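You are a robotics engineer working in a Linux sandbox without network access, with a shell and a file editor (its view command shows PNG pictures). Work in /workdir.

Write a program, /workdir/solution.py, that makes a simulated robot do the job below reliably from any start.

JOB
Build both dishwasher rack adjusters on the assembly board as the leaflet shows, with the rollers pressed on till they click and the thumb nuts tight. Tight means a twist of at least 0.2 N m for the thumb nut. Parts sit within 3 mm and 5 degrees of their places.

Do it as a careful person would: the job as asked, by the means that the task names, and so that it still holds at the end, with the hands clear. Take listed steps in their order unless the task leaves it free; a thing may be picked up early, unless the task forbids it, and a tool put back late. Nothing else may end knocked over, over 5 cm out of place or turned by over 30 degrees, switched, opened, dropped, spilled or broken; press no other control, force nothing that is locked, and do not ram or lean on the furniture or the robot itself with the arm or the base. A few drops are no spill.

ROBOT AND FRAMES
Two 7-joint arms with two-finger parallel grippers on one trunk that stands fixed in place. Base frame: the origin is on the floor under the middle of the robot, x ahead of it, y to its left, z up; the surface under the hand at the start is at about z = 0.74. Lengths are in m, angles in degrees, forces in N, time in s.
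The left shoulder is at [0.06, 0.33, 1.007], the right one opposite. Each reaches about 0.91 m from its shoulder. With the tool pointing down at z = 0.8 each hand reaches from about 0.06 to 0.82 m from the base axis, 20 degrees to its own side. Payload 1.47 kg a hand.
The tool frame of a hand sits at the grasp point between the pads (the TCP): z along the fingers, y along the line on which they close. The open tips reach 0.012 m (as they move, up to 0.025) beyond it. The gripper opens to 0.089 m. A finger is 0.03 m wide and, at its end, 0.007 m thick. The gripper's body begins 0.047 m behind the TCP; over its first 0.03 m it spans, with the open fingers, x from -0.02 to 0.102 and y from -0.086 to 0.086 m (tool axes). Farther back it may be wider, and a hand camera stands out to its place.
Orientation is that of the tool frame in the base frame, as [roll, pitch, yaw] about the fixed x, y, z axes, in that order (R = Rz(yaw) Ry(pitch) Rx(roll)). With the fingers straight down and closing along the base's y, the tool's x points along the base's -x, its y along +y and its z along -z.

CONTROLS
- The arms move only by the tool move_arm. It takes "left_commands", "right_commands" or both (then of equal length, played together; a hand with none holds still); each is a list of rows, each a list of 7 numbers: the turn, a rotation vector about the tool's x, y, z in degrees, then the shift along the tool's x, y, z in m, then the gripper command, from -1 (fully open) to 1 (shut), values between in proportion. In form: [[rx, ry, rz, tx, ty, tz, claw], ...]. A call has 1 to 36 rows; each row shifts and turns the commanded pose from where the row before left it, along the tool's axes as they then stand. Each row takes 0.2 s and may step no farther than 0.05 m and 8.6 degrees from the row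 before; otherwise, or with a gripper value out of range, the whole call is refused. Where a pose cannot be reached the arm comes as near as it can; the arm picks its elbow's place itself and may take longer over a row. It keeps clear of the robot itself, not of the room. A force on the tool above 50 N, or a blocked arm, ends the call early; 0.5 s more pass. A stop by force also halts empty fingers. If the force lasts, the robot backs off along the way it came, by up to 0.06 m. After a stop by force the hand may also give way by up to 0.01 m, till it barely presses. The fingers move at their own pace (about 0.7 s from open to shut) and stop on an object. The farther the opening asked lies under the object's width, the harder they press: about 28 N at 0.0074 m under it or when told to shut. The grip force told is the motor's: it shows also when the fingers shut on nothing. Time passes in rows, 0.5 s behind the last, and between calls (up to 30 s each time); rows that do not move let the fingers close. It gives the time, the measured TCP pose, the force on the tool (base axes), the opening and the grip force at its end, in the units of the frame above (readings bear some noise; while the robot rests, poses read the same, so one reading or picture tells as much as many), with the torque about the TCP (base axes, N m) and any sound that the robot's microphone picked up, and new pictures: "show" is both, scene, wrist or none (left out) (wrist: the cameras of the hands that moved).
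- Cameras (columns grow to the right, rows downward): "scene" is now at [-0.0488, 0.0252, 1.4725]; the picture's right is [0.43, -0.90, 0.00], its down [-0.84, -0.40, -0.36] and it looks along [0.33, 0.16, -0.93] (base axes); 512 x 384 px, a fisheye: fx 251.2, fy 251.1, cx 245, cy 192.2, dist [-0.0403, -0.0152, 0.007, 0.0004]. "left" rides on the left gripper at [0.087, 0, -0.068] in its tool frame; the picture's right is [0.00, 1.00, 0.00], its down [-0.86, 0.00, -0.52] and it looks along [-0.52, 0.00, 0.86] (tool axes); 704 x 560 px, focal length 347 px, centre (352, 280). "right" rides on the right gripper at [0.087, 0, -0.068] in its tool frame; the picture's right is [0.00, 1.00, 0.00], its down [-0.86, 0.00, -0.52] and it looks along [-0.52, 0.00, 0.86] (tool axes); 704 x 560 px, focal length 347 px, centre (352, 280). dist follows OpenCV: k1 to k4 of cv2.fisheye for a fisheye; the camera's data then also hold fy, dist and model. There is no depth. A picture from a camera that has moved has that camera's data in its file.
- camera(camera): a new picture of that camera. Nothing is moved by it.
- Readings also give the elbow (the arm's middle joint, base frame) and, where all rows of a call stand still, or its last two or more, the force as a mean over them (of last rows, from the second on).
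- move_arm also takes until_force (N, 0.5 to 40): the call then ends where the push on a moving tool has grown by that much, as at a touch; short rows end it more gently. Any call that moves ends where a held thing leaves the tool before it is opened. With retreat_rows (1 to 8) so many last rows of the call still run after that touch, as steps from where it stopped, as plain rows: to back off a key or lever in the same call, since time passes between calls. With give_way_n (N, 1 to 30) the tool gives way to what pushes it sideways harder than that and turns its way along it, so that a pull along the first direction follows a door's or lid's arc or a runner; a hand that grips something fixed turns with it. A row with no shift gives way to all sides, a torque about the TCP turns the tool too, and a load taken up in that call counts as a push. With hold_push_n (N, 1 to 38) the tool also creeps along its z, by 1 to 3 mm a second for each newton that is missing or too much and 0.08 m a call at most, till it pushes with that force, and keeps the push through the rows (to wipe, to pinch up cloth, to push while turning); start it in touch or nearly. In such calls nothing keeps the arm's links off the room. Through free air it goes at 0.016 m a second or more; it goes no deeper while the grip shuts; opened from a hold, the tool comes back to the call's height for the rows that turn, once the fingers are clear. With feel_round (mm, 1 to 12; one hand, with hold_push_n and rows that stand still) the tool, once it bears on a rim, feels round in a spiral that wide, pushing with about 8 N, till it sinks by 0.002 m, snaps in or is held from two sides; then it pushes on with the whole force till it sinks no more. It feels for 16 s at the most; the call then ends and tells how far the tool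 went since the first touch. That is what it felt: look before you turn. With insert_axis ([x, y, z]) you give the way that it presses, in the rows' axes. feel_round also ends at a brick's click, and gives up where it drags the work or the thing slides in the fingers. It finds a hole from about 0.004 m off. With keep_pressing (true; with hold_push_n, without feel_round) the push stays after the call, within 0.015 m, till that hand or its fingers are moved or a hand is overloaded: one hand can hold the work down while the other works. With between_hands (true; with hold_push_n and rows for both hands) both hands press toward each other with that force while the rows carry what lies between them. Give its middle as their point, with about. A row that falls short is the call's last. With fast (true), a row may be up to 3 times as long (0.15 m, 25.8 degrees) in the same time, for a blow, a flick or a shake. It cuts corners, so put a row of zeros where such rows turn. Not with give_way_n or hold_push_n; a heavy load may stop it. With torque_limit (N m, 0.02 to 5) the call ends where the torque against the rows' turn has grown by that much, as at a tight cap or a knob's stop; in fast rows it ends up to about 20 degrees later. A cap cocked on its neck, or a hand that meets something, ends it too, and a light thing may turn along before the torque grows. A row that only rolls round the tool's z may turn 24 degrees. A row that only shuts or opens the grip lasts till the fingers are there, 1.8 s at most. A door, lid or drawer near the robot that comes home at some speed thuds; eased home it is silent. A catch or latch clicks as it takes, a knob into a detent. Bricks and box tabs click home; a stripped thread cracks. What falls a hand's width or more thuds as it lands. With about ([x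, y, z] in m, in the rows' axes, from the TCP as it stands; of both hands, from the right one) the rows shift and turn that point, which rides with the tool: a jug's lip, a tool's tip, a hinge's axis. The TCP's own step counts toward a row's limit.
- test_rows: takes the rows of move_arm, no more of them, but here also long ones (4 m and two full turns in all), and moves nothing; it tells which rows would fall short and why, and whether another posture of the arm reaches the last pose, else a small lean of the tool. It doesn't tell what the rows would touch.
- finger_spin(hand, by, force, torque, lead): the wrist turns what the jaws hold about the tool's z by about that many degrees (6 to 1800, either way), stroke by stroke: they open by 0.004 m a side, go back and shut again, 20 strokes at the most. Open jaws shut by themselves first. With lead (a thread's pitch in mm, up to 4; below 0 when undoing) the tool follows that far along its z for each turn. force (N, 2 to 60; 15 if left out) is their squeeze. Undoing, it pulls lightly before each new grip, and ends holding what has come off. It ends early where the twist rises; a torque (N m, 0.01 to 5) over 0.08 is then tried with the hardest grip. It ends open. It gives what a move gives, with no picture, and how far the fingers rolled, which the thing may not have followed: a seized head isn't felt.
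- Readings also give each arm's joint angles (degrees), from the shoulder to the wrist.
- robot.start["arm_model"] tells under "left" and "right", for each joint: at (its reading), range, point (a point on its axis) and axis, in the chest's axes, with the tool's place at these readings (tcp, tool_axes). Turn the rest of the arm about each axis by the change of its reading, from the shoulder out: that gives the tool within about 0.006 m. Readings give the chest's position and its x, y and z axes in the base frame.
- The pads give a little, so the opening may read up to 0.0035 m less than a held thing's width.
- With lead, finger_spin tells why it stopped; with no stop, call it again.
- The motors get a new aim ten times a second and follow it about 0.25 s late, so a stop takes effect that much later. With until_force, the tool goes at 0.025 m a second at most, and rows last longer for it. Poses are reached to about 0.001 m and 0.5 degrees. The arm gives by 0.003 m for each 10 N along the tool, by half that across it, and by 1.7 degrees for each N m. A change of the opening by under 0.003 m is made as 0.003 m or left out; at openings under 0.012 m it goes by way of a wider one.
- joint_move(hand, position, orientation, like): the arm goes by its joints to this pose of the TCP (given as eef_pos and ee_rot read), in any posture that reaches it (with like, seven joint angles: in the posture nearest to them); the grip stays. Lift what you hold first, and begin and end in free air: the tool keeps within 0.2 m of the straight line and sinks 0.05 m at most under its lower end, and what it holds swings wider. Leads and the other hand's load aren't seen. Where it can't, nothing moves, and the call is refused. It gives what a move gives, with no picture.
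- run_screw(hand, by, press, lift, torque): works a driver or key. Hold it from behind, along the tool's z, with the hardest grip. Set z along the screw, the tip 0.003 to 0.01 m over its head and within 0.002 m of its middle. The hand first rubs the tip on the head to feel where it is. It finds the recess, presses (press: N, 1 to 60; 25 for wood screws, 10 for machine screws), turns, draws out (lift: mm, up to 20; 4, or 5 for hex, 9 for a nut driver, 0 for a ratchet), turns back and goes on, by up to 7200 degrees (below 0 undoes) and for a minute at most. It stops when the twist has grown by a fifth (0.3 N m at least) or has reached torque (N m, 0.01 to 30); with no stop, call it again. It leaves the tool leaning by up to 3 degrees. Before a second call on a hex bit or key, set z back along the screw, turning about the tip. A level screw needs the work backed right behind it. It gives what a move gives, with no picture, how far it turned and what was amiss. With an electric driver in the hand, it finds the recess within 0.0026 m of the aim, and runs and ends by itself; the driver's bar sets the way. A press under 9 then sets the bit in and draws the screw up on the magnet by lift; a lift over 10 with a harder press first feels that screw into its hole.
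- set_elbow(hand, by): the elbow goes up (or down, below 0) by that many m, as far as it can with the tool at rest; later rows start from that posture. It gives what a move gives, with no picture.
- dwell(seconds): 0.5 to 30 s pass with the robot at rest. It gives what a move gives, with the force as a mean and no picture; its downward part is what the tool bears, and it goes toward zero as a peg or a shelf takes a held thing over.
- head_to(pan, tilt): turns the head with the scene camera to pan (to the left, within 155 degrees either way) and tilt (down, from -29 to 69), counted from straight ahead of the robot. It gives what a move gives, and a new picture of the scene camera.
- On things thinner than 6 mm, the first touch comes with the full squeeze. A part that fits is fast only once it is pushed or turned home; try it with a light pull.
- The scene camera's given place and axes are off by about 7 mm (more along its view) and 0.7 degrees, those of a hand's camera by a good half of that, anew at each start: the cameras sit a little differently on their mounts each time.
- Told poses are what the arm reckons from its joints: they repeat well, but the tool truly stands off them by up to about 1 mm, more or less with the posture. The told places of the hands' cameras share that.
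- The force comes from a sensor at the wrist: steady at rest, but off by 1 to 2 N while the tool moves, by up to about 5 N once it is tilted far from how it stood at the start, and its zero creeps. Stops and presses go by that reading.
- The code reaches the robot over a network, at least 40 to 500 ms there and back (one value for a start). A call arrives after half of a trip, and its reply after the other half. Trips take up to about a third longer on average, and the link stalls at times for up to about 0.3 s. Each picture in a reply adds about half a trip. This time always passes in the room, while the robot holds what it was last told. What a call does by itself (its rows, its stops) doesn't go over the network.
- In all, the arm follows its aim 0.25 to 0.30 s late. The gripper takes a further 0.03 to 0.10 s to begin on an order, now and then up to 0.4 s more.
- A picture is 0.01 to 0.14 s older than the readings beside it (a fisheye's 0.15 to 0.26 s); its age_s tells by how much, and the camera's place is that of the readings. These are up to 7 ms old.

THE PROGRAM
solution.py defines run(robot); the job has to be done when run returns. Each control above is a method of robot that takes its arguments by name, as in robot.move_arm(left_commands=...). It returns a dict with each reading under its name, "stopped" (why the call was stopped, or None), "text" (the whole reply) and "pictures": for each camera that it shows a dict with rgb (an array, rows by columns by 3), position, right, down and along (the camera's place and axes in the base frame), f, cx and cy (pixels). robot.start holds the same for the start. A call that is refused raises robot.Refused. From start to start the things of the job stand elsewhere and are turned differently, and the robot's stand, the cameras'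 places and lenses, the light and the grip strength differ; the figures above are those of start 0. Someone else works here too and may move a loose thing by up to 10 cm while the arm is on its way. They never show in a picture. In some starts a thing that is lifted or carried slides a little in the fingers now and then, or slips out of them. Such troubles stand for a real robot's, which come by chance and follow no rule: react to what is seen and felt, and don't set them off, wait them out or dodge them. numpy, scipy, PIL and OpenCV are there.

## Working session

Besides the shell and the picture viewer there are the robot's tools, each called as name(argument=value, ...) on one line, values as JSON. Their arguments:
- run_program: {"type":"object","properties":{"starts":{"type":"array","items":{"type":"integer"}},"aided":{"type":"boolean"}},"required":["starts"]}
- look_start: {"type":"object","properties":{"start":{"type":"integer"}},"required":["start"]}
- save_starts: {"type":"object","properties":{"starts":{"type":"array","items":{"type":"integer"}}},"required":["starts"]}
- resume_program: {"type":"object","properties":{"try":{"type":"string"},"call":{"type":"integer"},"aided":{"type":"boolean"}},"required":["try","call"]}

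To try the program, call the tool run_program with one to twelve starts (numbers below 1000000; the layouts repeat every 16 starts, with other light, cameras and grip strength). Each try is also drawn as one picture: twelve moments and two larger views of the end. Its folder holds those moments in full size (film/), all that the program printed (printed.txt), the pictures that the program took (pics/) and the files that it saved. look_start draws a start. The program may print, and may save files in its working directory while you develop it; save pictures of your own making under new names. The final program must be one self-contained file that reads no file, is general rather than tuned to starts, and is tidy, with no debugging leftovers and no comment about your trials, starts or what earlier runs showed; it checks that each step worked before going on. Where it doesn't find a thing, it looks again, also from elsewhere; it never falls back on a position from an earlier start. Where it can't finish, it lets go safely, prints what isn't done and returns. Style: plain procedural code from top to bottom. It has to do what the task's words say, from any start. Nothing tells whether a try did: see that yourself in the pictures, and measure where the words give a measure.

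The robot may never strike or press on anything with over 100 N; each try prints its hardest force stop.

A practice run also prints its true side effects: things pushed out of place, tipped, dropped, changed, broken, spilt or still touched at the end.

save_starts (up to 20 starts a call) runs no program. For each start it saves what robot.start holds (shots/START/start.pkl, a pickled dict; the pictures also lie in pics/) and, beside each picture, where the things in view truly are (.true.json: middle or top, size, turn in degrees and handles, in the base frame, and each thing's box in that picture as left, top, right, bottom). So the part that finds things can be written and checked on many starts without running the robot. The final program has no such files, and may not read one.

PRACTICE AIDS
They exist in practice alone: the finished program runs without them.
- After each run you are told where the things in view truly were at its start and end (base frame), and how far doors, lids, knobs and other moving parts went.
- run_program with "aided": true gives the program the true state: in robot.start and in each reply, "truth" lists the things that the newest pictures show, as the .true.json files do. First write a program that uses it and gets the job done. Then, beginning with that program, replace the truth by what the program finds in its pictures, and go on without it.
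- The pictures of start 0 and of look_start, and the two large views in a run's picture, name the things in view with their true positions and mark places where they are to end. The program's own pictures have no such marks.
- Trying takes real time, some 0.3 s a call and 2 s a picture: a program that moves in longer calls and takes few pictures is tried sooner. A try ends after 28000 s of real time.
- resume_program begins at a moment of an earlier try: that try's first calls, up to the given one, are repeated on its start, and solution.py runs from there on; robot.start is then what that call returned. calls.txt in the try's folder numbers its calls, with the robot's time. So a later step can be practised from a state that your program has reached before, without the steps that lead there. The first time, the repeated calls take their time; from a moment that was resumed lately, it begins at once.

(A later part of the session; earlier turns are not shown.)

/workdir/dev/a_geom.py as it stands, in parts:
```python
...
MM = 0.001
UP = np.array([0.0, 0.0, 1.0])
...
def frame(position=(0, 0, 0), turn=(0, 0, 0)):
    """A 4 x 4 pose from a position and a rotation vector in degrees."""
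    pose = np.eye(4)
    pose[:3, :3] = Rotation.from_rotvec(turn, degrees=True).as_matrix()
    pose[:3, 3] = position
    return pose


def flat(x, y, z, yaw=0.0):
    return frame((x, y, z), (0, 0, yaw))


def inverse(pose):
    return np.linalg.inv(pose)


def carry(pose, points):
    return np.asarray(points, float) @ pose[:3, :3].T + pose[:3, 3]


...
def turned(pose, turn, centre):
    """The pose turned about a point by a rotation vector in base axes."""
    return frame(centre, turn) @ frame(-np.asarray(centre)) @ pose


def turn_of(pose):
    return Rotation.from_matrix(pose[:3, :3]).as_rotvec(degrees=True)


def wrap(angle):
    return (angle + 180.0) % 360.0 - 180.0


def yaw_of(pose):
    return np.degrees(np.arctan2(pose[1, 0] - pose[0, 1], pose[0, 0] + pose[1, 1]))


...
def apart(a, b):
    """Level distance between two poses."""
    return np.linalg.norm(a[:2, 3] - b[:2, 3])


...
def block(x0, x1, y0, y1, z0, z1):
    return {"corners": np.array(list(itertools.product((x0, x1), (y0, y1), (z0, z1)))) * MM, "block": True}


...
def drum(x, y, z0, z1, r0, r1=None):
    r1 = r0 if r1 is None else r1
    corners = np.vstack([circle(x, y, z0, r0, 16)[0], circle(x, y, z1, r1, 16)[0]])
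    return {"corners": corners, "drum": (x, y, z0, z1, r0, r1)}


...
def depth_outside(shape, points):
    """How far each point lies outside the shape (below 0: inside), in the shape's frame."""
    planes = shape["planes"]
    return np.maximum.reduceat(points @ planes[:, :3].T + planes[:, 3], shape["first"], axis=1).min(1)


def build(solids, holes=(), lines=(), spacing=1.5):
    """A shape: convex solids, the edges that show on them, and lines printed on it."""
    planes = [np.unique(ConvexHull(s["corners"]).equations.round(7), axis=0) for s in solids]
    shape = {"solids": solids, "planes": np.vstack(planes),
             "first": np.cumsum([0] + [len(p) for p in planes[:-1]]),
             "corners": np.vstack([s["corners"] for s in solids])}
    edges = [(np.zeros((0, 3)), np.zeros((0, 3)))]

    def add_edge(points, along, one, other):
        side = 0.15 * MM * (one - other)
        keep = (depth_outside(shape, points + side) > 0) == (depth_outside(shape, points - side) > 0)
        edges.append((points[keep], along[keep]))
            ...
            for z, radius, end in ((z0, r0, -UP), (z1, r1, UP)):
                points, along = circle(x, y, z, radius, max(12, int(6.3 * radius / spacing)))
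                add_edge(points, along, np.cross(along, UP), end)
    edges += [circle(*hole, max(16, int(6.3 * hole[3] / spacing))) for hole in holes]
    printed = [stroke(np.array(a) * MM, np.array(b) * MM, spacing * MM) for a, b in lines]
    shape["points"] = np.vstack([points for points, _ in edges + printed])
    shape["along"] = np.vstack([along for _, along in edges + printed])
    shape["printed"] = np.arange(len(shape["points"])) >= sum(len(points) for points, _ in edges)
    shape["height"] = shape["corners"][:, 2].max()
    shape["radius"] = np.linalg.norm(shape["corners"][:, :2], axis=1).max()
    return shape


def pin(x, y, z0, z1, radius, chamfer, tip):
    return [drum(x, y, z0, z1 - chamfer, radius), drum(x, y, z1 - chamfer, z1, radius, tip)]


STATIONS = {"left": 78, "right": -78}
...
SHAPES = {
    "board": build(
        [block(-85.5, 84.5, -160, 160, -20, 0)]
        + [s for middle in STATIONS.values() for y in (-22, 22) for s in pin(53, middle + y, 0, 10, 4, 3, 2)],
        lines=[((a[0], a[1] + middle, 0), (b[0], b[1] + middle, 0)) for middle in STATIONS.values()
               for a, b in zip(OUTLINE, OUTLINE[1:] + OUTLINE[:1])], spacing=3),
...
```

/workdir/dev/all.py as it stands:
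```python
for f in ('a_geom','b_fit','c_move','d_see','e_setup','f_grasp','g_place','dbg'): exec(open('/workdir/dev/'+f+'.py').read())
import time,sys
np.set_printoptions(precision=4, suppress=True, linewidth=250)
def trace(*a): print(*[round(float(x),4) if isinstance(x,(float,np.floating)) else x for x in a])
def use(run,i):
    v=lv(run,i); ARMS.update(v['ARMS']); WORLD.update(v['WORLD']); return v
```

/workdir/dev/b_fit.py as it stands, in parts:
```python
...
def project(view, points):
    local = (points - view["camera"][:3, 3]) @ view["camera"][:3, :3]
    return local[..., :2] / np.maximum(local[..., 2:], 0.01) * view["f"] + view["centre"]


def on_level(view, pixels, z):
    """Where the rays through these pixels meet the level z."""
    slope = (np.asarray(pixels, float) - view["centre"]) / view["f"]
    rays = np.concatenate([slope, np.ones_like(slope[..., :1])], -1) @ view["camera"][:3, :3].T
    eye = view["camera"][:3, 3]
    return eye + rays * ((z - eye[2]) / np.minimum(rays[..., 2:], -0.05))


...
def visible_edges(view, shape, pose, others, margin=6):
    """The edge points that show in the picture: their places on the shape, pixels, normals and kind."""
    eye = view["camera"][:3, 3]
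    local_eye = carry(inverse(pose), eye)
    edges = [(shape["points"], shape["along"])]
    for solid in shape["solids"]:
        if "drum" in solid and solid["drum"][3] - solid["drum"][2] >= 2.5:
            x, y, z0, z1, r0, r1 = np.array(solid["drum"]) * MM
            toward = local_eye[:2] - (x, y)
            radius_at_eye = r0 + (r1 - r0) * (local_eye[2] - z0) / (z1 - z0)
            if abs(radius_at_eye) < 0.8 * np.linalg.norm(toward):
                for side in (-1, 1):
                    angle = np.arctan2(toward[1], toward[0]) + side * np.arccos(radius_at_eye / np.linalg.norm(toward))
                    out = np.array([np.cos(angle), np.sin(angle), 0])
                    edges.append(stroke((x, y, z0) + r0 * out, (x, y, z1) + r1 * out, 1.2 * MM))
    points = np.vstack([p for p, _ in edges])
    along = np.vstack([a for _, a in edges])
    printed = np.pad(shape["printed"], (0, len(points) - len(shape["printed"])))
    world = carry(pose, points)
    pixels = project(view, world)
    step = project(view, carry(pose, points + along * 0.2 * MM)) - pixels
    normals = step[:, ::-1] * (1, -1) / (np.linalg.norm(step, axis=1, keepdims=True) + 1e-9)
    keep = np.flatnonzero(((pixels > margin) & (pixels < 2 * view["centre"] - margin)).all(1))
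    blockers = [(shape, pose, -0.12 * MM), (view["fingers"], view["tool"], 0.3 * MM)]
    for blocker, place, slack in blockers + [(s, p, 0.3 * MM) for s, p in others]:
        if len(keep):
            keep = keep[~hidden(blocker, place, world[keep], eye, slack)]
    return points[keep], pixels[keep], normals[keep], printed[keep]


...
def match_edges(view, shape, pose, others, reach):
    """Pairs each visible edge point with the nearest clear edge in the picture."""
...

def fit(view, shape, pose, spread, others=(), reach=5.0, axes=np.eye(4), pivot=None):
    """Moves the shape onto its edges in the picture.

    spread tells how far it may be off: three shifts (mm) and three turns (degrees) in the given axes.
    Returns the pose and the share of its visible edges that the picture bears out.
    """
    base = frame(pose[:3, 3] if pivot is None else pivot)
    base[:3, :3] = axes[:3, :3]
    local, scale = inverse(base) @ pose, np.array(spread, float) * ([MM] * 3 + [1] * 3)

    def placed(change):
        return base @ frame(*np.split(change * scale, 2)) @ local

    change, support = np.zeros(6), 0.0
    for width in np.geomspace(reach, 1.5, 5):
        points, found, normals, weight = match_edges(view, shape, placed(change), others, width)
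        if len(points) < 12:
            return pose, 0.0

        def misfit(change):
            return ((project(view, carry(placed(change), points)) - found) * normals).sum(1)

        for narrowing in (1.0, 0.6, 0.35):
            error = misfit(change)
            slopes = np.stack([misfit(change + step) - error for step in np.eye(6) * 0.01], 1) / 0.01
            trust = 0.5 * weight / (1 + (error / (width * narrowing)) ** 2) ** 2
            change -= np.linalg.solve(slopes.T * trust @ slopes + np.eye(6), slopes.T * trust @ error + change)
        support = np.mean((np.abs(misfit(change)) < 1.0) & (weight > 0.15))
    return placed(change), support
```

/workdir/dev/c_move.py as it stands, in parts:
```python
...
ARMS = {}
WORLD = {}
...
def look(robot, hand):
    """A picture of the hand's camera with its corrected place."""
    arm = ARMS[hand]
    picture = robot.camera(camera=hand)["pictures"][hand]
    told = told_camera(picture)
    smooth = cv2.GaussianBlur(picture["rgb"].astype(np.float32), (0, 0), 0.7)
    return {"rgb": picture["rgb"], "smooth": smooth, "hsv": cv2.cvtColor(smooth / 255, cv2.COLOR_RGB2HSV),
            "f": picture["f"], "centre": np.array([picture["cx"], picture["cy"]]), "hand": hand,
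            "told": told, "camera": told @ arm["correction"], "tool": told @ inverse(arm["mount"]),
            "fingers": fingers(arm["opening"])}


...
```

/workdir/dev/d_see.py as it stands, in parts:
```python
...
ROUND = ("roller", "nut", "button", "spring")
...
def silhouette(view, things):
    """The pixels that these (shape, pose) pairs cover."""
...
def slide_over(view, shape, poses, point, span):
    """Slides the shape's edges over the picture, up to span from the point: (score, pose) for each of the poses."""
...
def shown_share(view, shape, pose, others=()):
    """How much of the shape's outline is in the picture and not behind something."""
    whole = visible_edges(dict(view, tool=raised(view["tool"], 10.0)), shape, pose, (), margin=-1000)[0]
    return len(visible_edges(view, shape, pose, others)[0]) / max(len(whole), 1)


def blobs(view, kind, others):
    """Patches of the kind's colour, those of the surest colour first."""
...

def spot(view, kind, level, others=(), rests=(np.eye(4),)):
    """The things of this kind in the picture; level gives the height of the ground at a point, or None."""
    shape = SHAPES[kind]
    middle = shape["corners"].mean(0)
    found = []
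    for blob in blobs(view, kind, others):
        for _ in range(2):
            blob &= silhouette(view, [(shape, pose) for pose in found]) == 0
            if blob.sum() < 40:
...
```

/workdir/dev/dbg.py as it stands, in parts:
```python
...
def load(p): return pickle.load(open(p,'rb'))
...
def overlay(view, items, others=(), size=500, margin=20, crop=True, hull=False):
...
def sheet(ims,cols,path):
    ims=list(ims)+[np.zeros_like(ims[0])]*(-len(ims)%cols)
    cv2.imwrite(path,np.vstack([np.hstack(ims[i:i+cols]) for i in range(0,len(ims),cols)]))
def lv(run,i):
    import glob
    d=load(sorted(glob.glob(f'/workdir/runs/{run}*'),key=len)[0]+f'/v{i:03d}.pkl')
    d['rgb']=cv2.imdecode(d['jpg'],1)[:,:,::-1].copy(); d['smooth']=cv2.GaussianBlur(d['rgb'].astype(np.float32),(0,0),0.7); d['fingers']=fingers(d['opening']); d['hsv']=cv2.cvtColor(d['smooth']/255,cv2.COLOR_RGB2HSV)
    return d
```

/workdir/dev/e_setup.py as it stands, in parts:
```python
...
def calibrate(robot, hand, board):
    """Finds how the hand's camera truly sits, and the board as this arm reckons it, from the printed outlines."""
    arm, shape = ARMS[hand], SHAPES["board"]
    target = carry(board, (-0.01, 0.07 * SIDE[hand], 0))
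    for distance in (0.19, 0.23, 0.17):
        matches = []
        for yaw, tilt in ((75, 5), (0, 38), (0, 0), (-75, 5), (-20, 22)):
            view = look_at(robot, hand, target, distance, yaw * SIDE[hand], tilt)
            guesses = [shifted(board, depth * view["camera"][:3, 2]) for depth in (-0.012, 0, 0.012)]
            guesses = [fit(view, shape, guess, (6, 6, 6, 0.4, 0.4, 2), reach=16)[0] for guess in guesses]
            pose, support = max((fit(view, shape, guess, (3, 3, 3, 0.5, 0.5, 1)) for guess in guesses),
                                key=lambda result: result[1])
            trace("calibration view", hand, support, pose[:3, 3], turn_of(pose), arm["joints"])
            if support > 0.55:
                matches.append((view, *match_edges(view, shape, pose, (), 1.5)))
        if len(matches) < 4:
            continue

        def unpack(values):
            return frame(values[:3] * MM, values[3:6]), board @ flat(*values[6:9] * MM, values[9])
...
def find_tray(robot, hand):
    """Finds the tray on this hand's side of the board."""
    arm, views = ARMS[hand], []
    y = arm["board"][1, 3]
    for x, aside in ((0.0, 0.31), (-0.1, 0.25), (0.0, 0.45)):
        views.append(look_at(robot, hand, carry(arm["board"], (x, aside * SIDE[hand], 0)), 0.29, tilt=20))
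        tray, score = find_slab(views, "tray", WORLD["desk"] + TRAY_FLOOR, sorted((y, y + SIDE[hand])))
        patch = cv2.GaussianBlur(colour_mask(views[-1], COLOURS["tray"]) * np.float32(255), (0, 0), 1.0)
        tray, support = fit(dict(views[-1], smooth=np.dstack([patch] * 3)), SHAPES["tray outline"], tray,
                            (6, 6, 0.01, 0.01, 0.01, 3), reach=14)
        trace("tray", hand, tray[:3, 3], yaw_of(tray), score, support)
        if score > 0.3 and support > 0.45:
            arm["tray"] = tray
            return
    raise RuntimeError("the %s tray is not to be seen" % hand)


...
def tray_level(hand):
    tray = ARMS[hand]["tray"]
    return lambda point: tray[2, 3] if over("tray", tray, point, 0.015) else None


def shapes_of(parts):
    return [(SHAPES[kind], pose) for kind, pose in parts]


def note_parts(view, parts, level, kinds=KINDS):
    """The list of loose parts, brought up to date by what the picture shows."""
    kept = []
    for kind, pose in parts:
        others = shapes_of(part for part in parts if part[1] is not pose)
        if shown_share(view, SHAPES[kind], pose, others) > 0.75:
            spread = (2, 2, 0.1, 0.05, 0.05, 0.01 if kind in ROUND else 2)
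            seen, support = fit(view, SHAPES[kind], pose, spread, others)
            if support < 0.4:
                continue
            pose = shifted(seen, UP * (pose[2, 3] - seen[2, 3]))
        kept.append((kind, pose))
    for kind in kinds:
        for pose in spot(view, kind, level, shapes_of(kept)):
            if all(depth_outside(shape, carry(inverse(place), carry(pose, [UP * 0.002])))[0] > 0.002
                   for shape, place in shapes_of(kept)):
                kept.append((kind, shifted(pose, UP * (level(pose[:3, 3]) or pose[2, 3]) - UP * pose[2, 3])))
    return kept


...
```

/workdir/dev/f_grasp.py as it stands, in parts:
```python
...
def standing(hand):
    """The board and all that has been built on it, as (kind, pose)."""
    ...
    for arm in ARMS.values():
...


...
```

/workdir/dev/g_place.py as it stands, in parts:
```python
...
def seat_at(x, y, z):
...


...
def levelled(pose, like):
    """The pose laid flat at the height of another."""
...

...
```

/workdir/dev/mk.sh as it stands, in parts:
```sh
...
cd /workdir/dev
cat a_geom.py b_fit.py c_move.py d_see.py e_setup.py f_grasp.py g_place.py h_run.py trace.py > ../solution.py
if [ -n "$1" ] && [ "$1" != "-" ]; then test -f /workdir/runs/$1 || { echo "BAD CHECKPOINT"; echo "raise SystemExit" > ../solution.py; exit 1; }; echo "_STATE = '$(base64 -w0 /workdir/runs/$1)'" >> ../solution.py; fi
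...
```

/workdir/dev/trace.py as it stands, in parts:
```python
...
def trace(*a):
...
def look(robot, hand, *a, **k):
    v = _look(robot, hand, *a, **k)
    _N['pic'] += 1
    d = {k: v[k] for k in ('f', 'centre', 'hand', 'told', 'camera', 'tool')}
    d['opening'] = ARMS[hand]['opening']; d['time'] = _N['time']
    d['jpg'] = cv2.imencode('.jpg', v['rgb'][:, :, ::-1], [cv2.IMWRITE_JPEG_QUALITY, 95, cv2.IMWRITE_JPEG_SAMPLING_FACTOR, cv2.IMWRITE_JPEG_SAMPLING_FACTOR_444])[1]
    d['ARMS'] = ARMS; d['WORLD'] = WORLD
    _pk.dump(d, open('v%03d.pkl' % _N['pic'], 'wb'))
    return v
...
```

```bash
cd /workdir; ls runs/018_start13 | grep -v -E '^(v|c)[0-9]+\.pkl' ; ls shots | tr '\n' ' '; python - <<'E'
import json,glob
for s in range(16):
    seen={}
    for f in glob.glob(f'shots/{s}/**/*.true.json',recursive=True):
        d=json.load(open(f))
        for t in (d if isinstance(d,list) else d.get('things',[])):
            seen[t['name']]=t
    if s==0: print(list(seen.values())[0])
    out=[]
    for n,t in seen.items():
        if any(k in n for k in ('roller','nut','slider','pawl','spring','button','cover','carrier','board')): continue
        p=t.get('middle') or t.get('top')
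        out.append('%s(%.2f,%.2f|%s)'%(n[:14],p[0],p[1],'x'.join('%d'%(1000*x) for x in t.get('size',[]))))
    print(s,' '.join(out))
E
```

```text
calls.txt
film
film.png
pics
printed.txt
replies.txt
solution.py
trace.txt
0 1 10 11 12 13 14 15 2 3 4 5 6 7 8 9 {'name': 'assembly board', 'centre': [0.692, 0.014, 0.755], 'size': [0.32, 0.17, 0.03], 'yaw': -90.0, 'tilt': 0, 'foot_top_z': [0.74, 0.77], 'box': [89, 314, 346, 412]}
0 
1 
2 
3 
4 
5 
6 
7 
8 
9 
10 
11 
12 
13 
14 
15 
```

```bash
cd /workdir; python - <<'E'
import pickle,cv2,numpy as np
ims=[]
for s in range(16):
    d=pickle.load(open(f'shots/{s}/start.pkl','rb'))
    p=d['pictures']['scene']
    # top view of the desk
    xs=np.arange(1.05,0.25,-0.004); ys=np.arange(0.8,-0.8,-0.004)
    g=np.stack([*np.meshgrid(xs,ys,indexing='ij'),np.full((len(xs),len(ys)),0.75)],-1)-np.array(p['position'])
    l=np.stack([g@np.array(p[k]) for k in('right','down','along')],-1)
    r=np.hypot(l[...,0],l[...,1]); th=np.arctan2(r,l[...,2]); k=p['dist']
    td=th*(1+k[0]*th**2+k[1]*th**4+k[2]*th**6+k[3]*th**8)
    u=p['f']*td*l[...,0]/r+p['cx']; v=p['f']*td*l[...,1]/r+p['cy']
    im=cv2.remap(p['rgb'][:,:,::-1].copy(),u.astype(np.float32),v.astype(np.float32),cv2.INTER_LINEAR)
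    cv2.putText(im,str(s),(5,20),0,.7,(255,0,255),2); ims.append(im)
cv2.imwrite('/tmp/s.png',np.vstack([np.hstack(ims[i:i+4]) for i in range(0,16,4)]))
E
ls runs/018_start13/film | head -20
```

```text
00_0s.png
01_38s.png
02_86s.png
03_123s.png
04_174s.png
05_276s.png
06_378s.png
07_581s.png
08_680s.png
09_797s.png
10_984s.png
11_1144s.png
```

View /tmp/s.png

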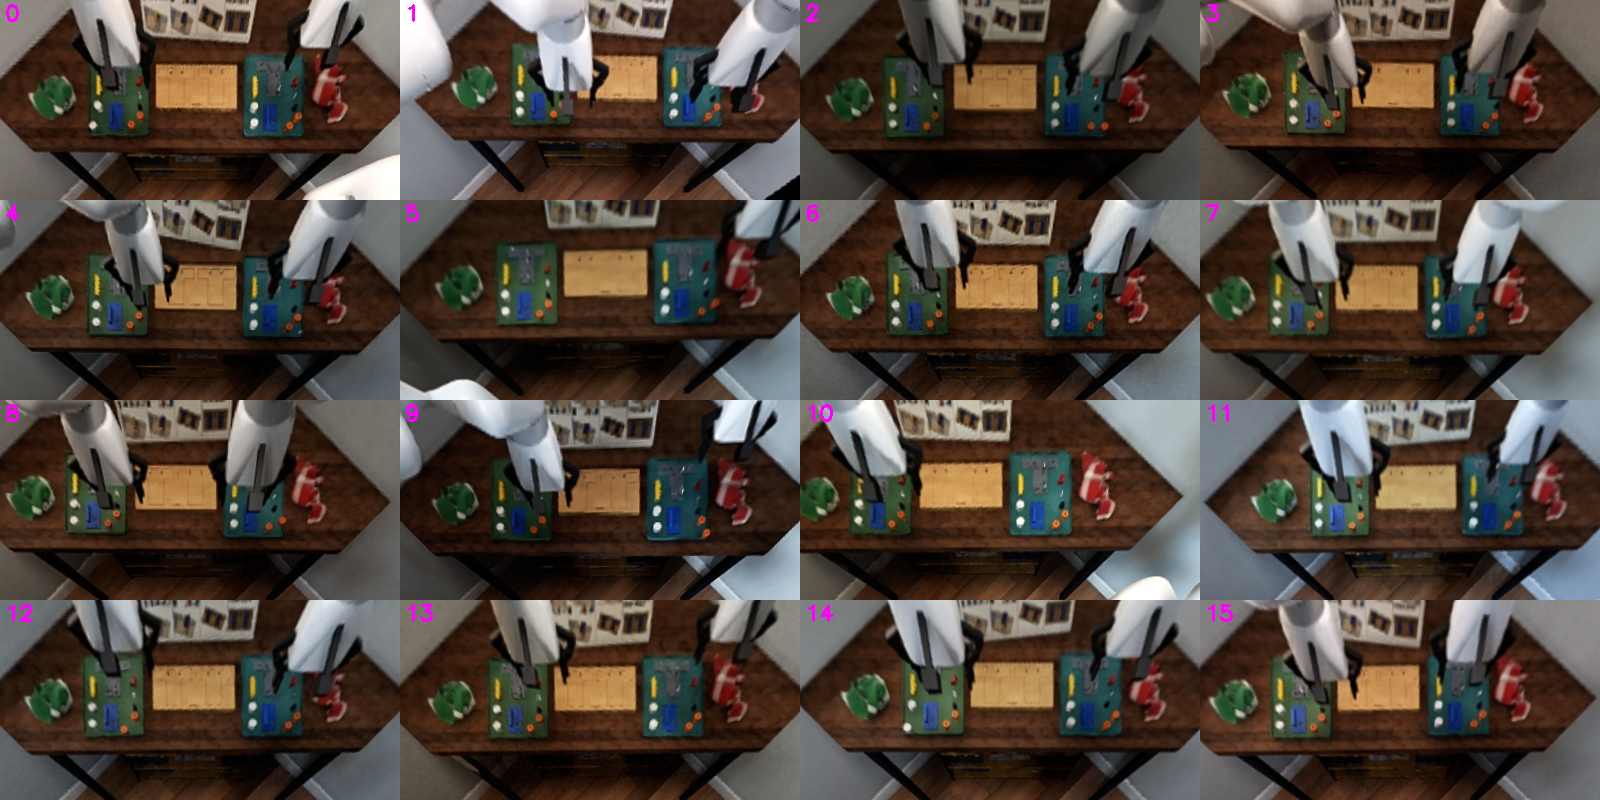

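```bash
cd /workdir/dev; cat > /tmp/t.py <<'E'
exec(open('/workdir/dev/all.py').read())
ims=[]
for run,i in (('018_start13',30),('018_start13',9)):
    v=use(run,i); im=np.clip(255*(v['rgb'][:,:,::-1]/255.)**0.6,0,255).astype(np.uint8).copy()
    for s in v['fingers']['solids']+[block(-20,42,-45,45,-62,-47)]:
        P=project(v,carry(v['tool'],s['corners']))
        cv2.polylines(im,[cv2.convexHull(P.astype(np.int32))],True,(0,0,255),1)
    ims.append(im[200:])
sheet(ims,2,'/tmp/s.png')
E
python /tmp/t.py; cd /workdir; grep -h -E " (held|gripped) " runs/018_*/trace.txt | awk '$4=="held"{k=$5; s[k]=s[k]" "substr($6,1,4)} END{for(k in s)print k,s[k]}'; grep -h -B3 -A1 "left the tool" runs/018_start1/trace.txt runs/018_start11/trace.txt | cut -c1-150
```

```text
pawl  0.79 0.77 0.76 0.74 0.71 0.59 0.71 0.66 0.74 0.82 0.57 0.83
nut  0.72 0.81 0.68 0.74 0.73 0.65 0.62 0.67 0.60 0.73 0.54 0.56 0.66 0.78 0.53 0.69 0.73 0.82 0.65 0.72 0.59 0.66 0.75
roller  0.87 0.81 0.96 0.86 0.8 0.89 0.80 0.74 0.68 0.84 0.82 0.69 0.77 0.8 0.74 0.73 0.72 0.83 0.86 0.72 0.78 0.74 0.81 0.82 0.87 0.95 0.84 0.87 0.66 0.77 0.88 0.84 0.84 0.86 0.80 0.65 0.72 0.77 0.8 0.72
carrier  0.84 0.84 0.83 0.81 0.82 0.80 0.75 0.84 0.78 0.86 0.77 0.85 0.82 0.86 0.81 0.74 0.82 0.83 0.75 0.77 0.81
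spring  0.72 0.76 0.52 0.76 0.58 0.71 0.78 0.59 0.62 0.85 0.71 0.72 0.70
cover  0.86 0.83 0.75 0.73 0.69 0.79 0.85 0.86 0.89 0.79 0.82 0.84
button  0.66 0.54 0.30 0.38 0.28 0.46 0.5 0.36 0.60 0.48 0.22 0.39
slider  0.87 0.80 0.83 0.88 0.80 0.81 0.82 0.83 0.91 0.86 0.84 0.85 0.88 0.71
900s c472 p88 shut pawl 0.0139 27.6 [-0.26 -0.43 0.33] [0.13 -0.46 0.63] [-35.1, 61.6, 37.1, 66.3, -37.2, 53.1, 3.4]
900s c473 p89 gripped 0.6642 [-0.28 0.14 -0.00] [0.00 -0.00 -0.07]
902s c474 p89 lifted 0.0139 [-0.20 -0.50 0.00]
904s c475 p89 !! move_arm stopped in row 7 (right hand): the held thing left the tool; the commanded pose is now the measured one []
904s c475 p89 arrived 0 [-0.40 -1.10 0.30]
--
844s c428 p82 shut slider 0.0184 27.7 [-0.82 0.86 -0.03] [0.23 -0.55 0.34] [-29.1, 47.3, 40.3, 94.6, -43.2, 43.5, 30.0]
844s c429 p83 gripped 0.8204 [-0.03 0.68 0.00] [-0.00 -0.00 -0.56]
846s c430 p83 lifted 0.0184 [-1.00 0.80 -0.70]
848s c431 p83 !! move_arm stopped in row 5 (right hand): the held thing left the tool; the commanded pose is now the measured one []
848s c431 p83 arrived 0 [-1.00 0.30 -0.50]
```

View /tmp/s.png

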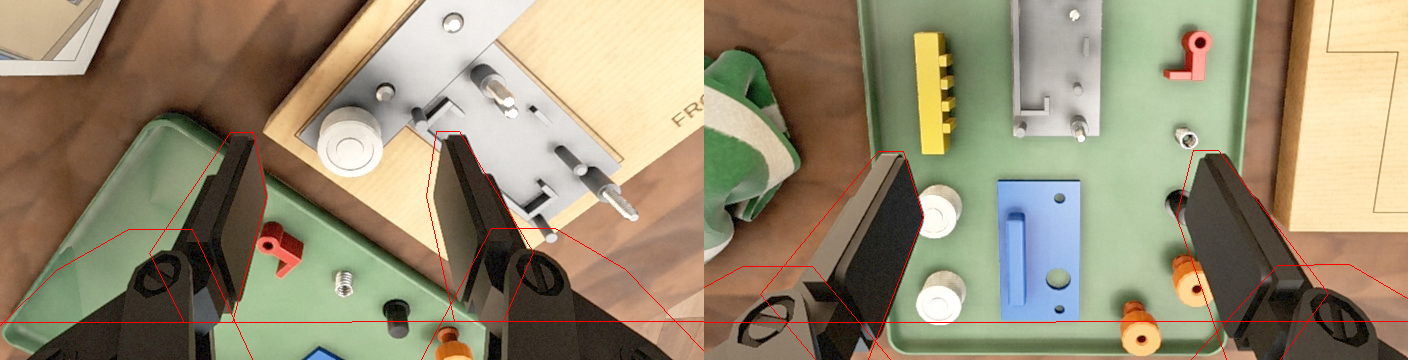

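```bash
cd /workdir/dev; tail -n 12 ../runs/018_start8/trace.txt | cut -c1-140; cat > /tmp/t.py <<'E'
exec(open('/workdir/dev/all.py').read())
import glob
ims=[]
n=len(glob.glob('/workdir/runs/018_start8/v*.pkl'))
for run,i in (('018_start8',n-3),('018_start8',n-2)):
    v=use(run,i); im=np.clip(255*(v['rgb'][:,:,::-1]/255.)**0.6,0,255).astype(np.uint8).copy()
    print(v['f'],v['centre'],im.shape)
    for s in v['fingers']['solids']+[block(-20,42,-45,45,-62,-47)]:
        P=project(v,carry(v['tool'],s['corners']))
        cv2.polylines(im,[cv2.convexHull(P.astype(np.int32))],True,(0,0,255),1)
    ims.append(im[200:])
sheet(ims,2,'/tmp/s.png')
E
python /tmp/t.py
```

```text
    _run(robot)
    ~~~~^^^^^^^
  File "solution.py", line 1183, in run
    work(robot)
    ~~~~^^^^^^^
  File "solution.py", line 1194, in work
    install(robot, hand, kind, seat)
    ~~~~~~~^^^^^^^^^^^^^^^^^^^^^^^^^
  File "solution.py", line 1112, in install
    raise RuntimeError("no %s for the %s adjuster is to be had" % (kind, hand))
RuntimeError: no pawl for the left adjuster is to be had

346.9 [352. 280.] (560, 704, 3)
346.9 [352. 280.] (560, 704, 3)
```

View /tmp/s.png

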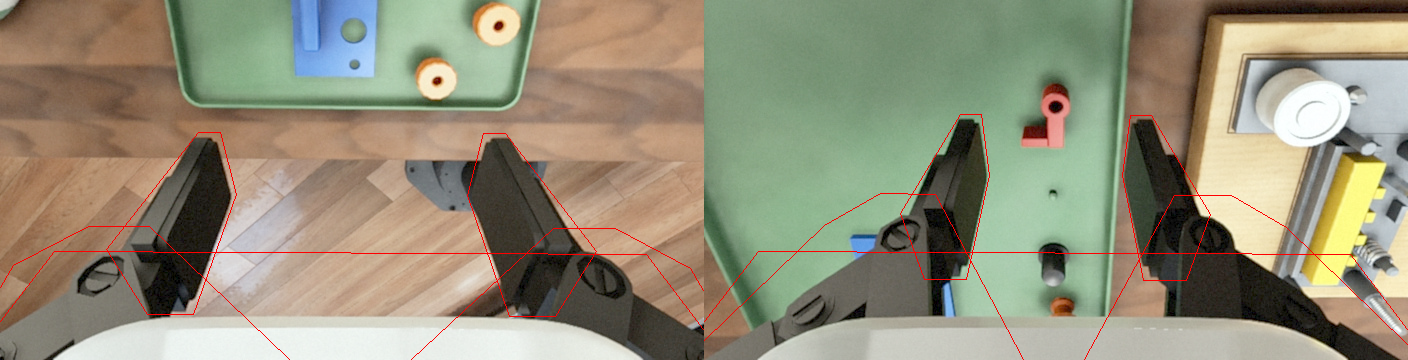

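```bash
cd /workdir/dev; cat > /tmp/t.py <<'E'
exec(open('/workdir/dev/all.py').read())
ims=[]
for s in (0,1,2,3,4,5,7,8,10,11,13,14):
    v=use('018_start%d'%s,1); m=inverse(v['tool'])@v['camera']
    g=v['smooth'][:,250:450].mean((1,2)); sd=v['hsv'][:,250:450,1].mean(1)
    r=[i for i in range(440,560) if (sd[i:]<0.14).all()]
    row=r[0] if r else None
    x=None
    if row: 
        ray=m[:3,:3]@np.array([0,(row-280)/v['f'],1]); x=(m[:3,3]+ray*(-0.047-m[2,3])/ray[2])[0]/MM
    print(s,(m[:3,3]/MM).round(1),round(np.degrees(np.arcsin(-m[0,2])),1),v['f'],row,x)
E
python /tmp/t.py
```

```text
0 [ 85.4  -0.8 -67.7] 31.1 346.9 None None
1 [ 86.5  -1.4 -67.6] 31.2 346.9 None None
2 [ 87.2   0.6 -67.4] 31.2 346.9 None None
3 [ 85.8   1.6 -67.9] 31.1 346.9 559 28.558046561739555
4 [ 85.7  -0.6 -67.9] 31.1 346.9 None None
5 [ 84.7  -1.5 -65.1] 31.0 346.9 522 44.34202742536844
7 [ 87.8  -0.6 -67.1] 31.1 346.9 None None
8 [ 85.5  -0.5 -63.7] 31.3 346.9 526 46.73624060609044
10 [ 87.   -1.3 -67.4] 31.2 346.9 None None
11 [ 87.5   0.2 -67.6] 31.2 346.9 None None
13 [ 87.3   1.  -67.8] 31.1 346.9 None None
14 [ 88.1   0.2 -67.3] 31.1 346.9 None None
```

```bash
cd /workdir/dev; mkdir -p old; cp *.py old/; python - <<'E'
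import re
def sub(f,a,b,n=1):
    s=open(f).read(); assert a in s,(f,a); open(f,'w').write(s.replace(a,b) if n==0 else s.replace(a,b,n))
# geometry
sub('a_geom.py','''shape = {"solids": solids, "planes"''','''shape = {"solids": solids, "holes": holes, "planes"''')
sub('a_geom.py','''def pin(x, y''','''def joined(pieces):
    """One shape made of (shape, shift) pairs."""
    solids, holes = [], []
    for shape, shift in pieces:
        x, y, z = shift / MM
        holes += [np.add(hole, (x, y, z, 0)) for hole in shape["holes"]]
        solids += [drum(*np.add(solid["drum"], (x, y, z, z, 0, 0))) if "drum" in solid
                   else dict(solid, corners=solid["corners"] + shift) for solid in shape["solids"]]
    return build(solids, holes, spacing=2)


def pin(x, y''')
sub('a_geom.py','''    shape["height"] =''','''    shape["middle"] = (shape["corners"].min(0) + shape["corners"].max(0)) / 2
    shape["height"] =''')
# fit over several views
s=open('b_fit.py').read()
s=s.replace('''((pixels > margin) & (pixels < 2 * view["centre"] - margin)).all(1)''','''((pixels > margin) & (pixels + margin < view["rgb"].shape[1::-1])).all(1)''')
i=s.index('def fit(')
s=s[:i]+'''def fit(views, shape, pose, spread, others=(), reach=5.0, axes=np.eye(4), pivot=None):
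    """Moves the shape onto its edges in the pictures.

    spread tells how far it may be off: three shifts (mm) and three turns (degrees) in the given axes.
    Returns the pose and the share of its visible edges that the pictures bear out.
    """
    base = frame(carry(pose, shape["middle"]) if pivot is None else pivot)
    base[:3, :3] = axes[:3, :3]
    local, scale = inverse(base) @ pose, np.array(spread, float) * ([MM] * 3 + [1] * 3)

    def placed(change):
        return base @ frame(*np.split(change * scale, 2)) @ local

    def misfit(change):
        moved = placed(change)
        return np.concatenate([((project(view, carry(moved, points)) - found) * normals).sum(1)
                               for view, (points, found, normals, _) in zip(views, matches)])

    change = np.zeros(6)
    for width in np.geomspace(reach, 1.5, 5):
        matches = [match_edges(view, shape, placed(change), others, width) for view in views]
        weight = np.concatenate([match[3] for match in matches])
        if len(weight) < 12:
            return pose, 0.0
        for narrowing in (1.0, 0.6, 0.35):
            error = misfit(change)
            slopes = np.stack([misfit(change + step) - error for step in np.eye(6) * 0.01], 1) / 0.01
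            trust = 0.5 * weight / (1 + (error / (width * narrowing)) ** 2) ** 2
            change -= np.linalg.solve(slopes.T * trust @ slopes + np.eye(6), slopes.T * trust @ error + change)
    return placed(change), np.mean((np.abs(misfit(change)) < 1.0) & (weight > 0.15))


def best_fit(views, shape, guesses, spread, others=(), reach=5.0, **options):
    """The best borne out of the fits from several first guesses."""
    return max((fit(views, shape, guess, spread, others, reach, **options) for guess in guesses),
               key=lambda result: result[1])
'''
open('b_fit.py','w').write(s)
sub('c_move.py','''    """A picture of the hand's camera with its corrected place."""''','''    """A picture of the hand's camera with its corrected place, less the strip where the gripper's body may show."""''')
sub('c_move.py','''    smooth = cv2.GaussianBlur(picture["rgb"].astype(np.float32), (0, 0), 0.7)
    return {"rgb": picture["rgb"], "smooth"''','''    rgb = picture["rgb"][:len(picture["rgb"]) * 9 // 10]
    smooth = cv2.GaussianBlur(rgb.astype(np.float32), (0, 0), 0.7)
    return {"rgb": rgb, "smooth"''')
sub('c_move.py','''            "f": picture["f"], "centre": np.array([picture["cx"], picture["cy"]]), "hand": hand,''','''            "f": picture["f"], "centre": np.array([picture["cx"], picture["cy"]]),''')
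sub('trace.py',"('f', 'centre', 'hand', 'told'","('f', 'centre', 'told'")
sub('dbg.py',"[:,:,::-1].copy(); d['smooth']","[:504,:,::-1].copy(); d['smooth']")
# spot
s=open('d_see.py').read()
i=s.index('def spot(')
s=s[:i]+'''def overlap(one, other):
    return np.sum(one & other) / max(np.sum(one | other), 1)


def spot(view, kind, level, others=()):
    """The upright things of this kind in the picture; level gives the height of the ground at a point, or None."""
    shape = SHAPES[kind]
    middle = shape["corners"].mean(0)
    yaws = (0,) if kind in ROUND else range(0, 360, 6)
    found = []
    for blob in blobs(view, kind, others):
        for _ in range(2):
            blob &= silhouette(view, [(shape, pose) for pose in found]) == 0
            if blob.sum() < 40:
                break
            pixel = np.argwhere(blob).mean(0)[::-1]
            z = level(on_level(view, pixel, WORLD["desk"] + 0.015))
            if z is None:
                break
            point = on_level(view, pixel, z + middle[2])
            poses = [flat(*point, yaw) @ frame(-middle) for yaw in yaws]
            area = max(silhouette(view, [(shape, poses[0])]).sum(), 1)
            if not 0.12 < blob.sum() / area < 3:
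                break
            guesses, cell = slide_over(view, shape, poses, point, min(1.2 * shape["radius"], 0.03))
            distinct = []
            for score, pose in guesses:
                if score > max(0.42, 0.8 * guesses[0][0]) and all(
                        abs(wrap(yaw_of(pose) - yaw_of(other))) > 15 for other in distinct):
                    distinct.append(pose)
            spread = (4, 4, 0.3, 0.05, 0.05, 0.01 if kind in ROUND else 4)
            fits = [fit([view], shape, pose, spread, others, reach=2 + 1.5 * cell) for pose in distinct[:4]]
            pose, support = max(fits, default=(poses[0], 0.0),
                                key=lambda result: result[1] + overlap(blob, silhouette(view, [(shape, result[0])])))
            if (support < 0.6 or shown_share(view, shape, pose, others) < 0.6
                    or np.sum(blob * silhouette(view, [(shape, pose)])) < 0.12 * area
                    or any(apart(pose, other) < shape["radius"] for other in found)):
                break
            found.append(pose)
    return found
'''
open('d_see.py','w').write(s)
sub('e_setup.py','''[fit(view, shape, guess, (6, 6, 6, 0.4, 0.4, 2), reach=16)[0] for guess in guesses]
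            pose, support = max((fit(view, shape, guess, (3, 3, 3, 0.5, 0.5, 1)) for guess in guesses),
                                key=lambda result: result[1])''','''[fit([view], shape, guess, (6, 6, 6, 0.4, 0.4, 2), reach=16)[0] for guess in guesses]
            pose, support = best_fit([view], shape, guesses, (3, 3, 3, 0.5, 0.5, 1))''')
sub('e_setup.py','''fit(dict(views[-1], smooth=np.dstack([patch] * 3)), SHAPES''','''fit([dict(views[-1], smooth=np.dstack([patch] * 3))], SHAPES''')
sub('e_setup.py','fit(view, SHAPES[kind], pose, spread, others)','fit([view], SHAPES[kind], pose, spread, others)')
E
cat > /tmp/fs.py <<'E'
def assembly(hand):
    """What has been built at this hand's station, as one shape in the carrier's frame."""
    return joined([(SHAPES[kind], seat[:3, 3]) for kind, seat in ARMS[hand]["built"]])


def find_station(view, hand, extra=()):
    """Follows the board and this hand's carrier in the picture; returns the station as seen there, or None."""
    arm = ARMS[hand]
    board, support = arm["board"], 0.0
    for spread, reach in (((4, 4, 0.1, 0.02, 0.02, 1.5), 12), ((1, 1, 0.3, 0.05, 0.05, 0.4), 4)):
        change = board @ inverse(arm["board"])
        others = [(shape, change @ pose) for shape, pose in shapes_of(standing(hand)[1:])] + list(extra)
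        board, support = fit([view], SHAPES["board"], board, spread, others, reach)
    change = levelled(board, arm["board"]) @ inverse(arm["board"])
    trace("  board", support, (board[:3, 3] - arm["board"][:3, 3]) / MM, turn_of(change)[2])
    if support < 0.45:
        return None
    for other in ARMS.values():
        other["board"], other["station"] = change @ other["board"], change @ other["station"]
    square = arm["board"] @ seat_at(0, STATIONS[hand], 0)
    if not arm["built"]:
        return board @ seat_at(0, STATIONS[hand], 0)
    pins = carry(square, (0.053, 0, 0))
    guesses = [arm["station"]] + [turned(square, UP * yaw, pins) for yaw in (0, -1.5, 1.5)]
    station, support = best_fit([view], assembly(hand), guesses, (0.7, 0.7, 0.3, 0.05, 0.05, 0.7), extra, pivot=pins)
    others = shapes_of((kind, station @ seat) for kind, seat in arm["built"][1:]) + list(extra)
    carrier, sure = fit([view], SHAPES["carrier"], station, (0.4, 0.4, 0.2, 0.03, 0.03, 0.2), others, 2.5)
    trace("  station", support, sure, (carrier[:3, 3] - station[:3, 3]) / MM, (station[:3, 3] - arm["station"][:3, 3]) / MM, yaw_of(station) - yaw_of(square), yaw_of(carrier) - yaw_of(square))
    if support < 0.45:
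        return None
    station = carrier if sure > 0.5 else station
    arm["station"] = levelled(station, arm["station"])
    return station
E
cat > /tmp/t.py <<'E'
exec(open('/workdir/dev/all.py').read()); exec(open('/tmp/fs.py').read())
ims=[]
for run,i in (('018_start0',112),('018_start4',112),('018_start7',74),('018_start0',110),('018_start4',110),('018_start7',72)):
    v=use(run,i); hand='left' if len(ARMS['left']['built'])<10 else 'right'
    t=time.time(); st=find_station(v,hand); print(hand,len(ARMS[hand]['built']),round(time.time()-t,2))
    if st is not None: ims.append(overlay(v,[(assembly(hand),st)],size=480,margin=0))
sheet(ims,3,'/tmp/s.png')
v=use('018_start2',9); print([round(yaw_of(p)) for p in spot(v,'slider',tray_level('left'))])
E
python /tmp/t.py
```

```text
  board 0.8456 [ 0.6632  0.5279 -0.2921] -0.0764
  station 0.7681 0.8438 [-0.2775 -0.267   0.0213] [-0.0821  3.295  -0.3254] -1.6736 -1.542
right 9 1.88
  board 0.8061 [ 0.7454  0.1623 -0.124 ] -0.0777
  station 0.708 0.7984 [ 0.0578 -0.1223  0.0106] [-1.1514  2.2482 -0.0181] -1.4856 -1.4671
right 9 2.1
  board 0.85 [ 0.8477 -0.7105 -0.0372] 0.2018
  station 0.7013 0.8702 [-0.2596 -0.1819 -0.0135] [-0.6699  3.5064 -0.2598] -1.7342 -1.5902
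left 9 1.92
  board 0.0 [0. 0. 0.] 0.0
right 9 0.0
  board 0.0 [0. 0. 0.] -0.0
right 9 0.01
  board 0.675 [ 0.4333 -0.8264  0.0028] 0.0542
  station 0.0 0.0 [0. 0. 0.] [0. 0. 0.] 1.8143 1.8143
left 9 0.14
[1]
```

View /tmp/s.png

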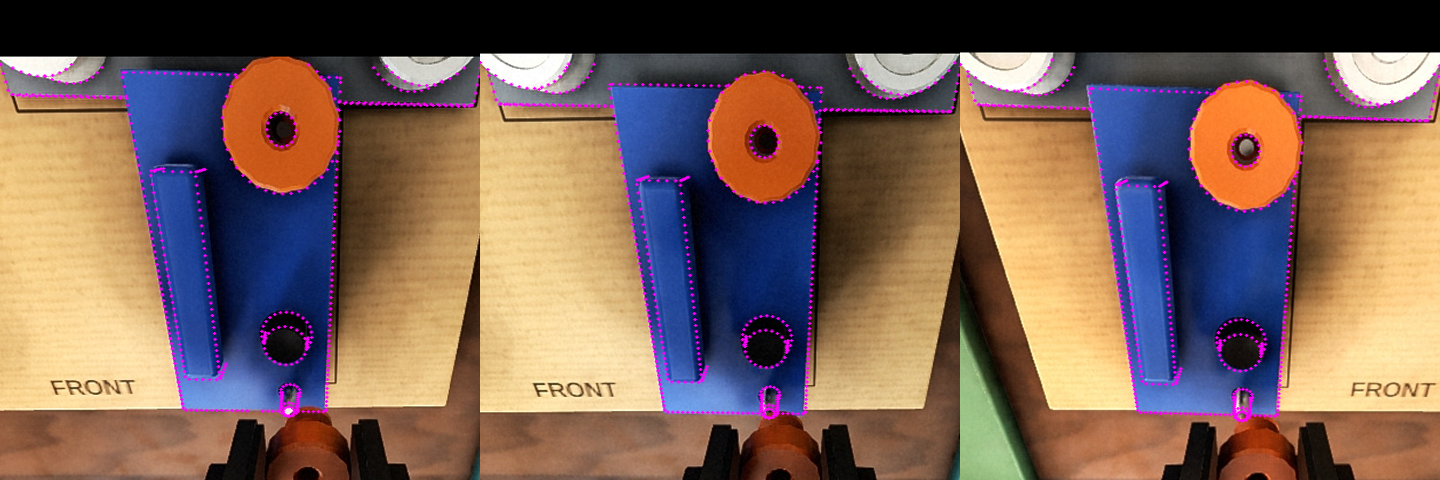

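```bash
cd /workdir/dev; python - <<'E'
def sub(f,a,b,n=1):
    s=open(f).read(); assert a in s,(f,a); open(f,'w').write(s.replace(a,b,n))
sub('b_fit.py','''    planes = shape["planes"]
    at_point = carry(back, points) @ planes[:, :3].T + planes[:, 3] - slack
    slope = carry(back, eye) @ planes[:, :3].T + planes[:, 3] - slack - at_point
    crossing = -at_point / np.where(np.abs(slope) < 1e-12, 1e-12, slope)
    enter = np.maximum.reduceat(np.where(slope <= -1e-12, crossing, 0.0), shape["first"], axis=1)
    leave = np.minimum.reduceat(np.where(slope > -1e-12, crossing, 1.0), shape["first"], axis=1)
    return (np.maximum(enter, 0) < np.minimum(leave, 1)).any(1)
''','''    points, eye = carry(back, points), carry(back, eye)
    rays = (points - eye) / np.linalg.norm(points - eye, axis=1, keepdims=True)
    behind = np.zeros(len(points), bool)
    for planes, (middle, radius) in zip(np.split(shape["planes"], shape["first"][1:]), shape["bounds"]):
        near = np.flatnonzero(~behind & ((rays @ (middle - eye)) ** 2 > (middle - eye) @ (middle - eye) - radius ** 2))
        at_point = points[near] @ planes[:, :3].T + planes[:, 3] - slack
        slope = planes[:, :3] @ eye + planes[:, 3] - slack - at_point
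        crossing = -at_point / np.where(np.abs(slope) < 1e-12, 1e-12, slope)
        enter = crossing.max(1, where=slope <= -1e-12, initial=0.0)
        behind[near] = enter < crossing.min(1, where=slope > -1e-12, initial=1.0)
    return behind
''')
sub('a_geom.py','''    shape["middle"] =''','''    shape["bounds"] = [(s["corners"].mean(0), np.linalg.norm(s["corners"] - s["corners"].mean(0), axis=1).max() + MM)
                       for s in solids]
    shape["middle"] =''')
E
sed -i 's/^sheet.*//; s/for run,i in .*/for run,i in (("018_start0",112),("018_start4",112),("018_start7",74)):/' /tmp/t.py; python /tmp/t.py
```

```text
  board 0.8456 [ 0.6632  0.5279 -0.2921] -0.0764
  station 0.7681 0.8438 [-0.2775 -0.267   0.0213] [-0.0821  3.295  -0.3254] -1.6736 -1.542
right 9 0.51
  board 0.8061 [ 0.7454  0.1623 -0.124 ] -0.0777
  station 0.708 0.7984 [ 0.0578 -0.1223  0.0106] [-1.1514  2.2482 -0.0181] -1.4856 -1.4671
right 9 0.51
  board 0.85 [ 0.8477 -0.7105 -0.0372] 0.2018
  station 0.7013 0.8702 [-0.2596 -0.1819 -0.0135] [-0.6699  3.5064 -0.2598] -1.7342 -1.5902
left 9 0.49
[1]
```

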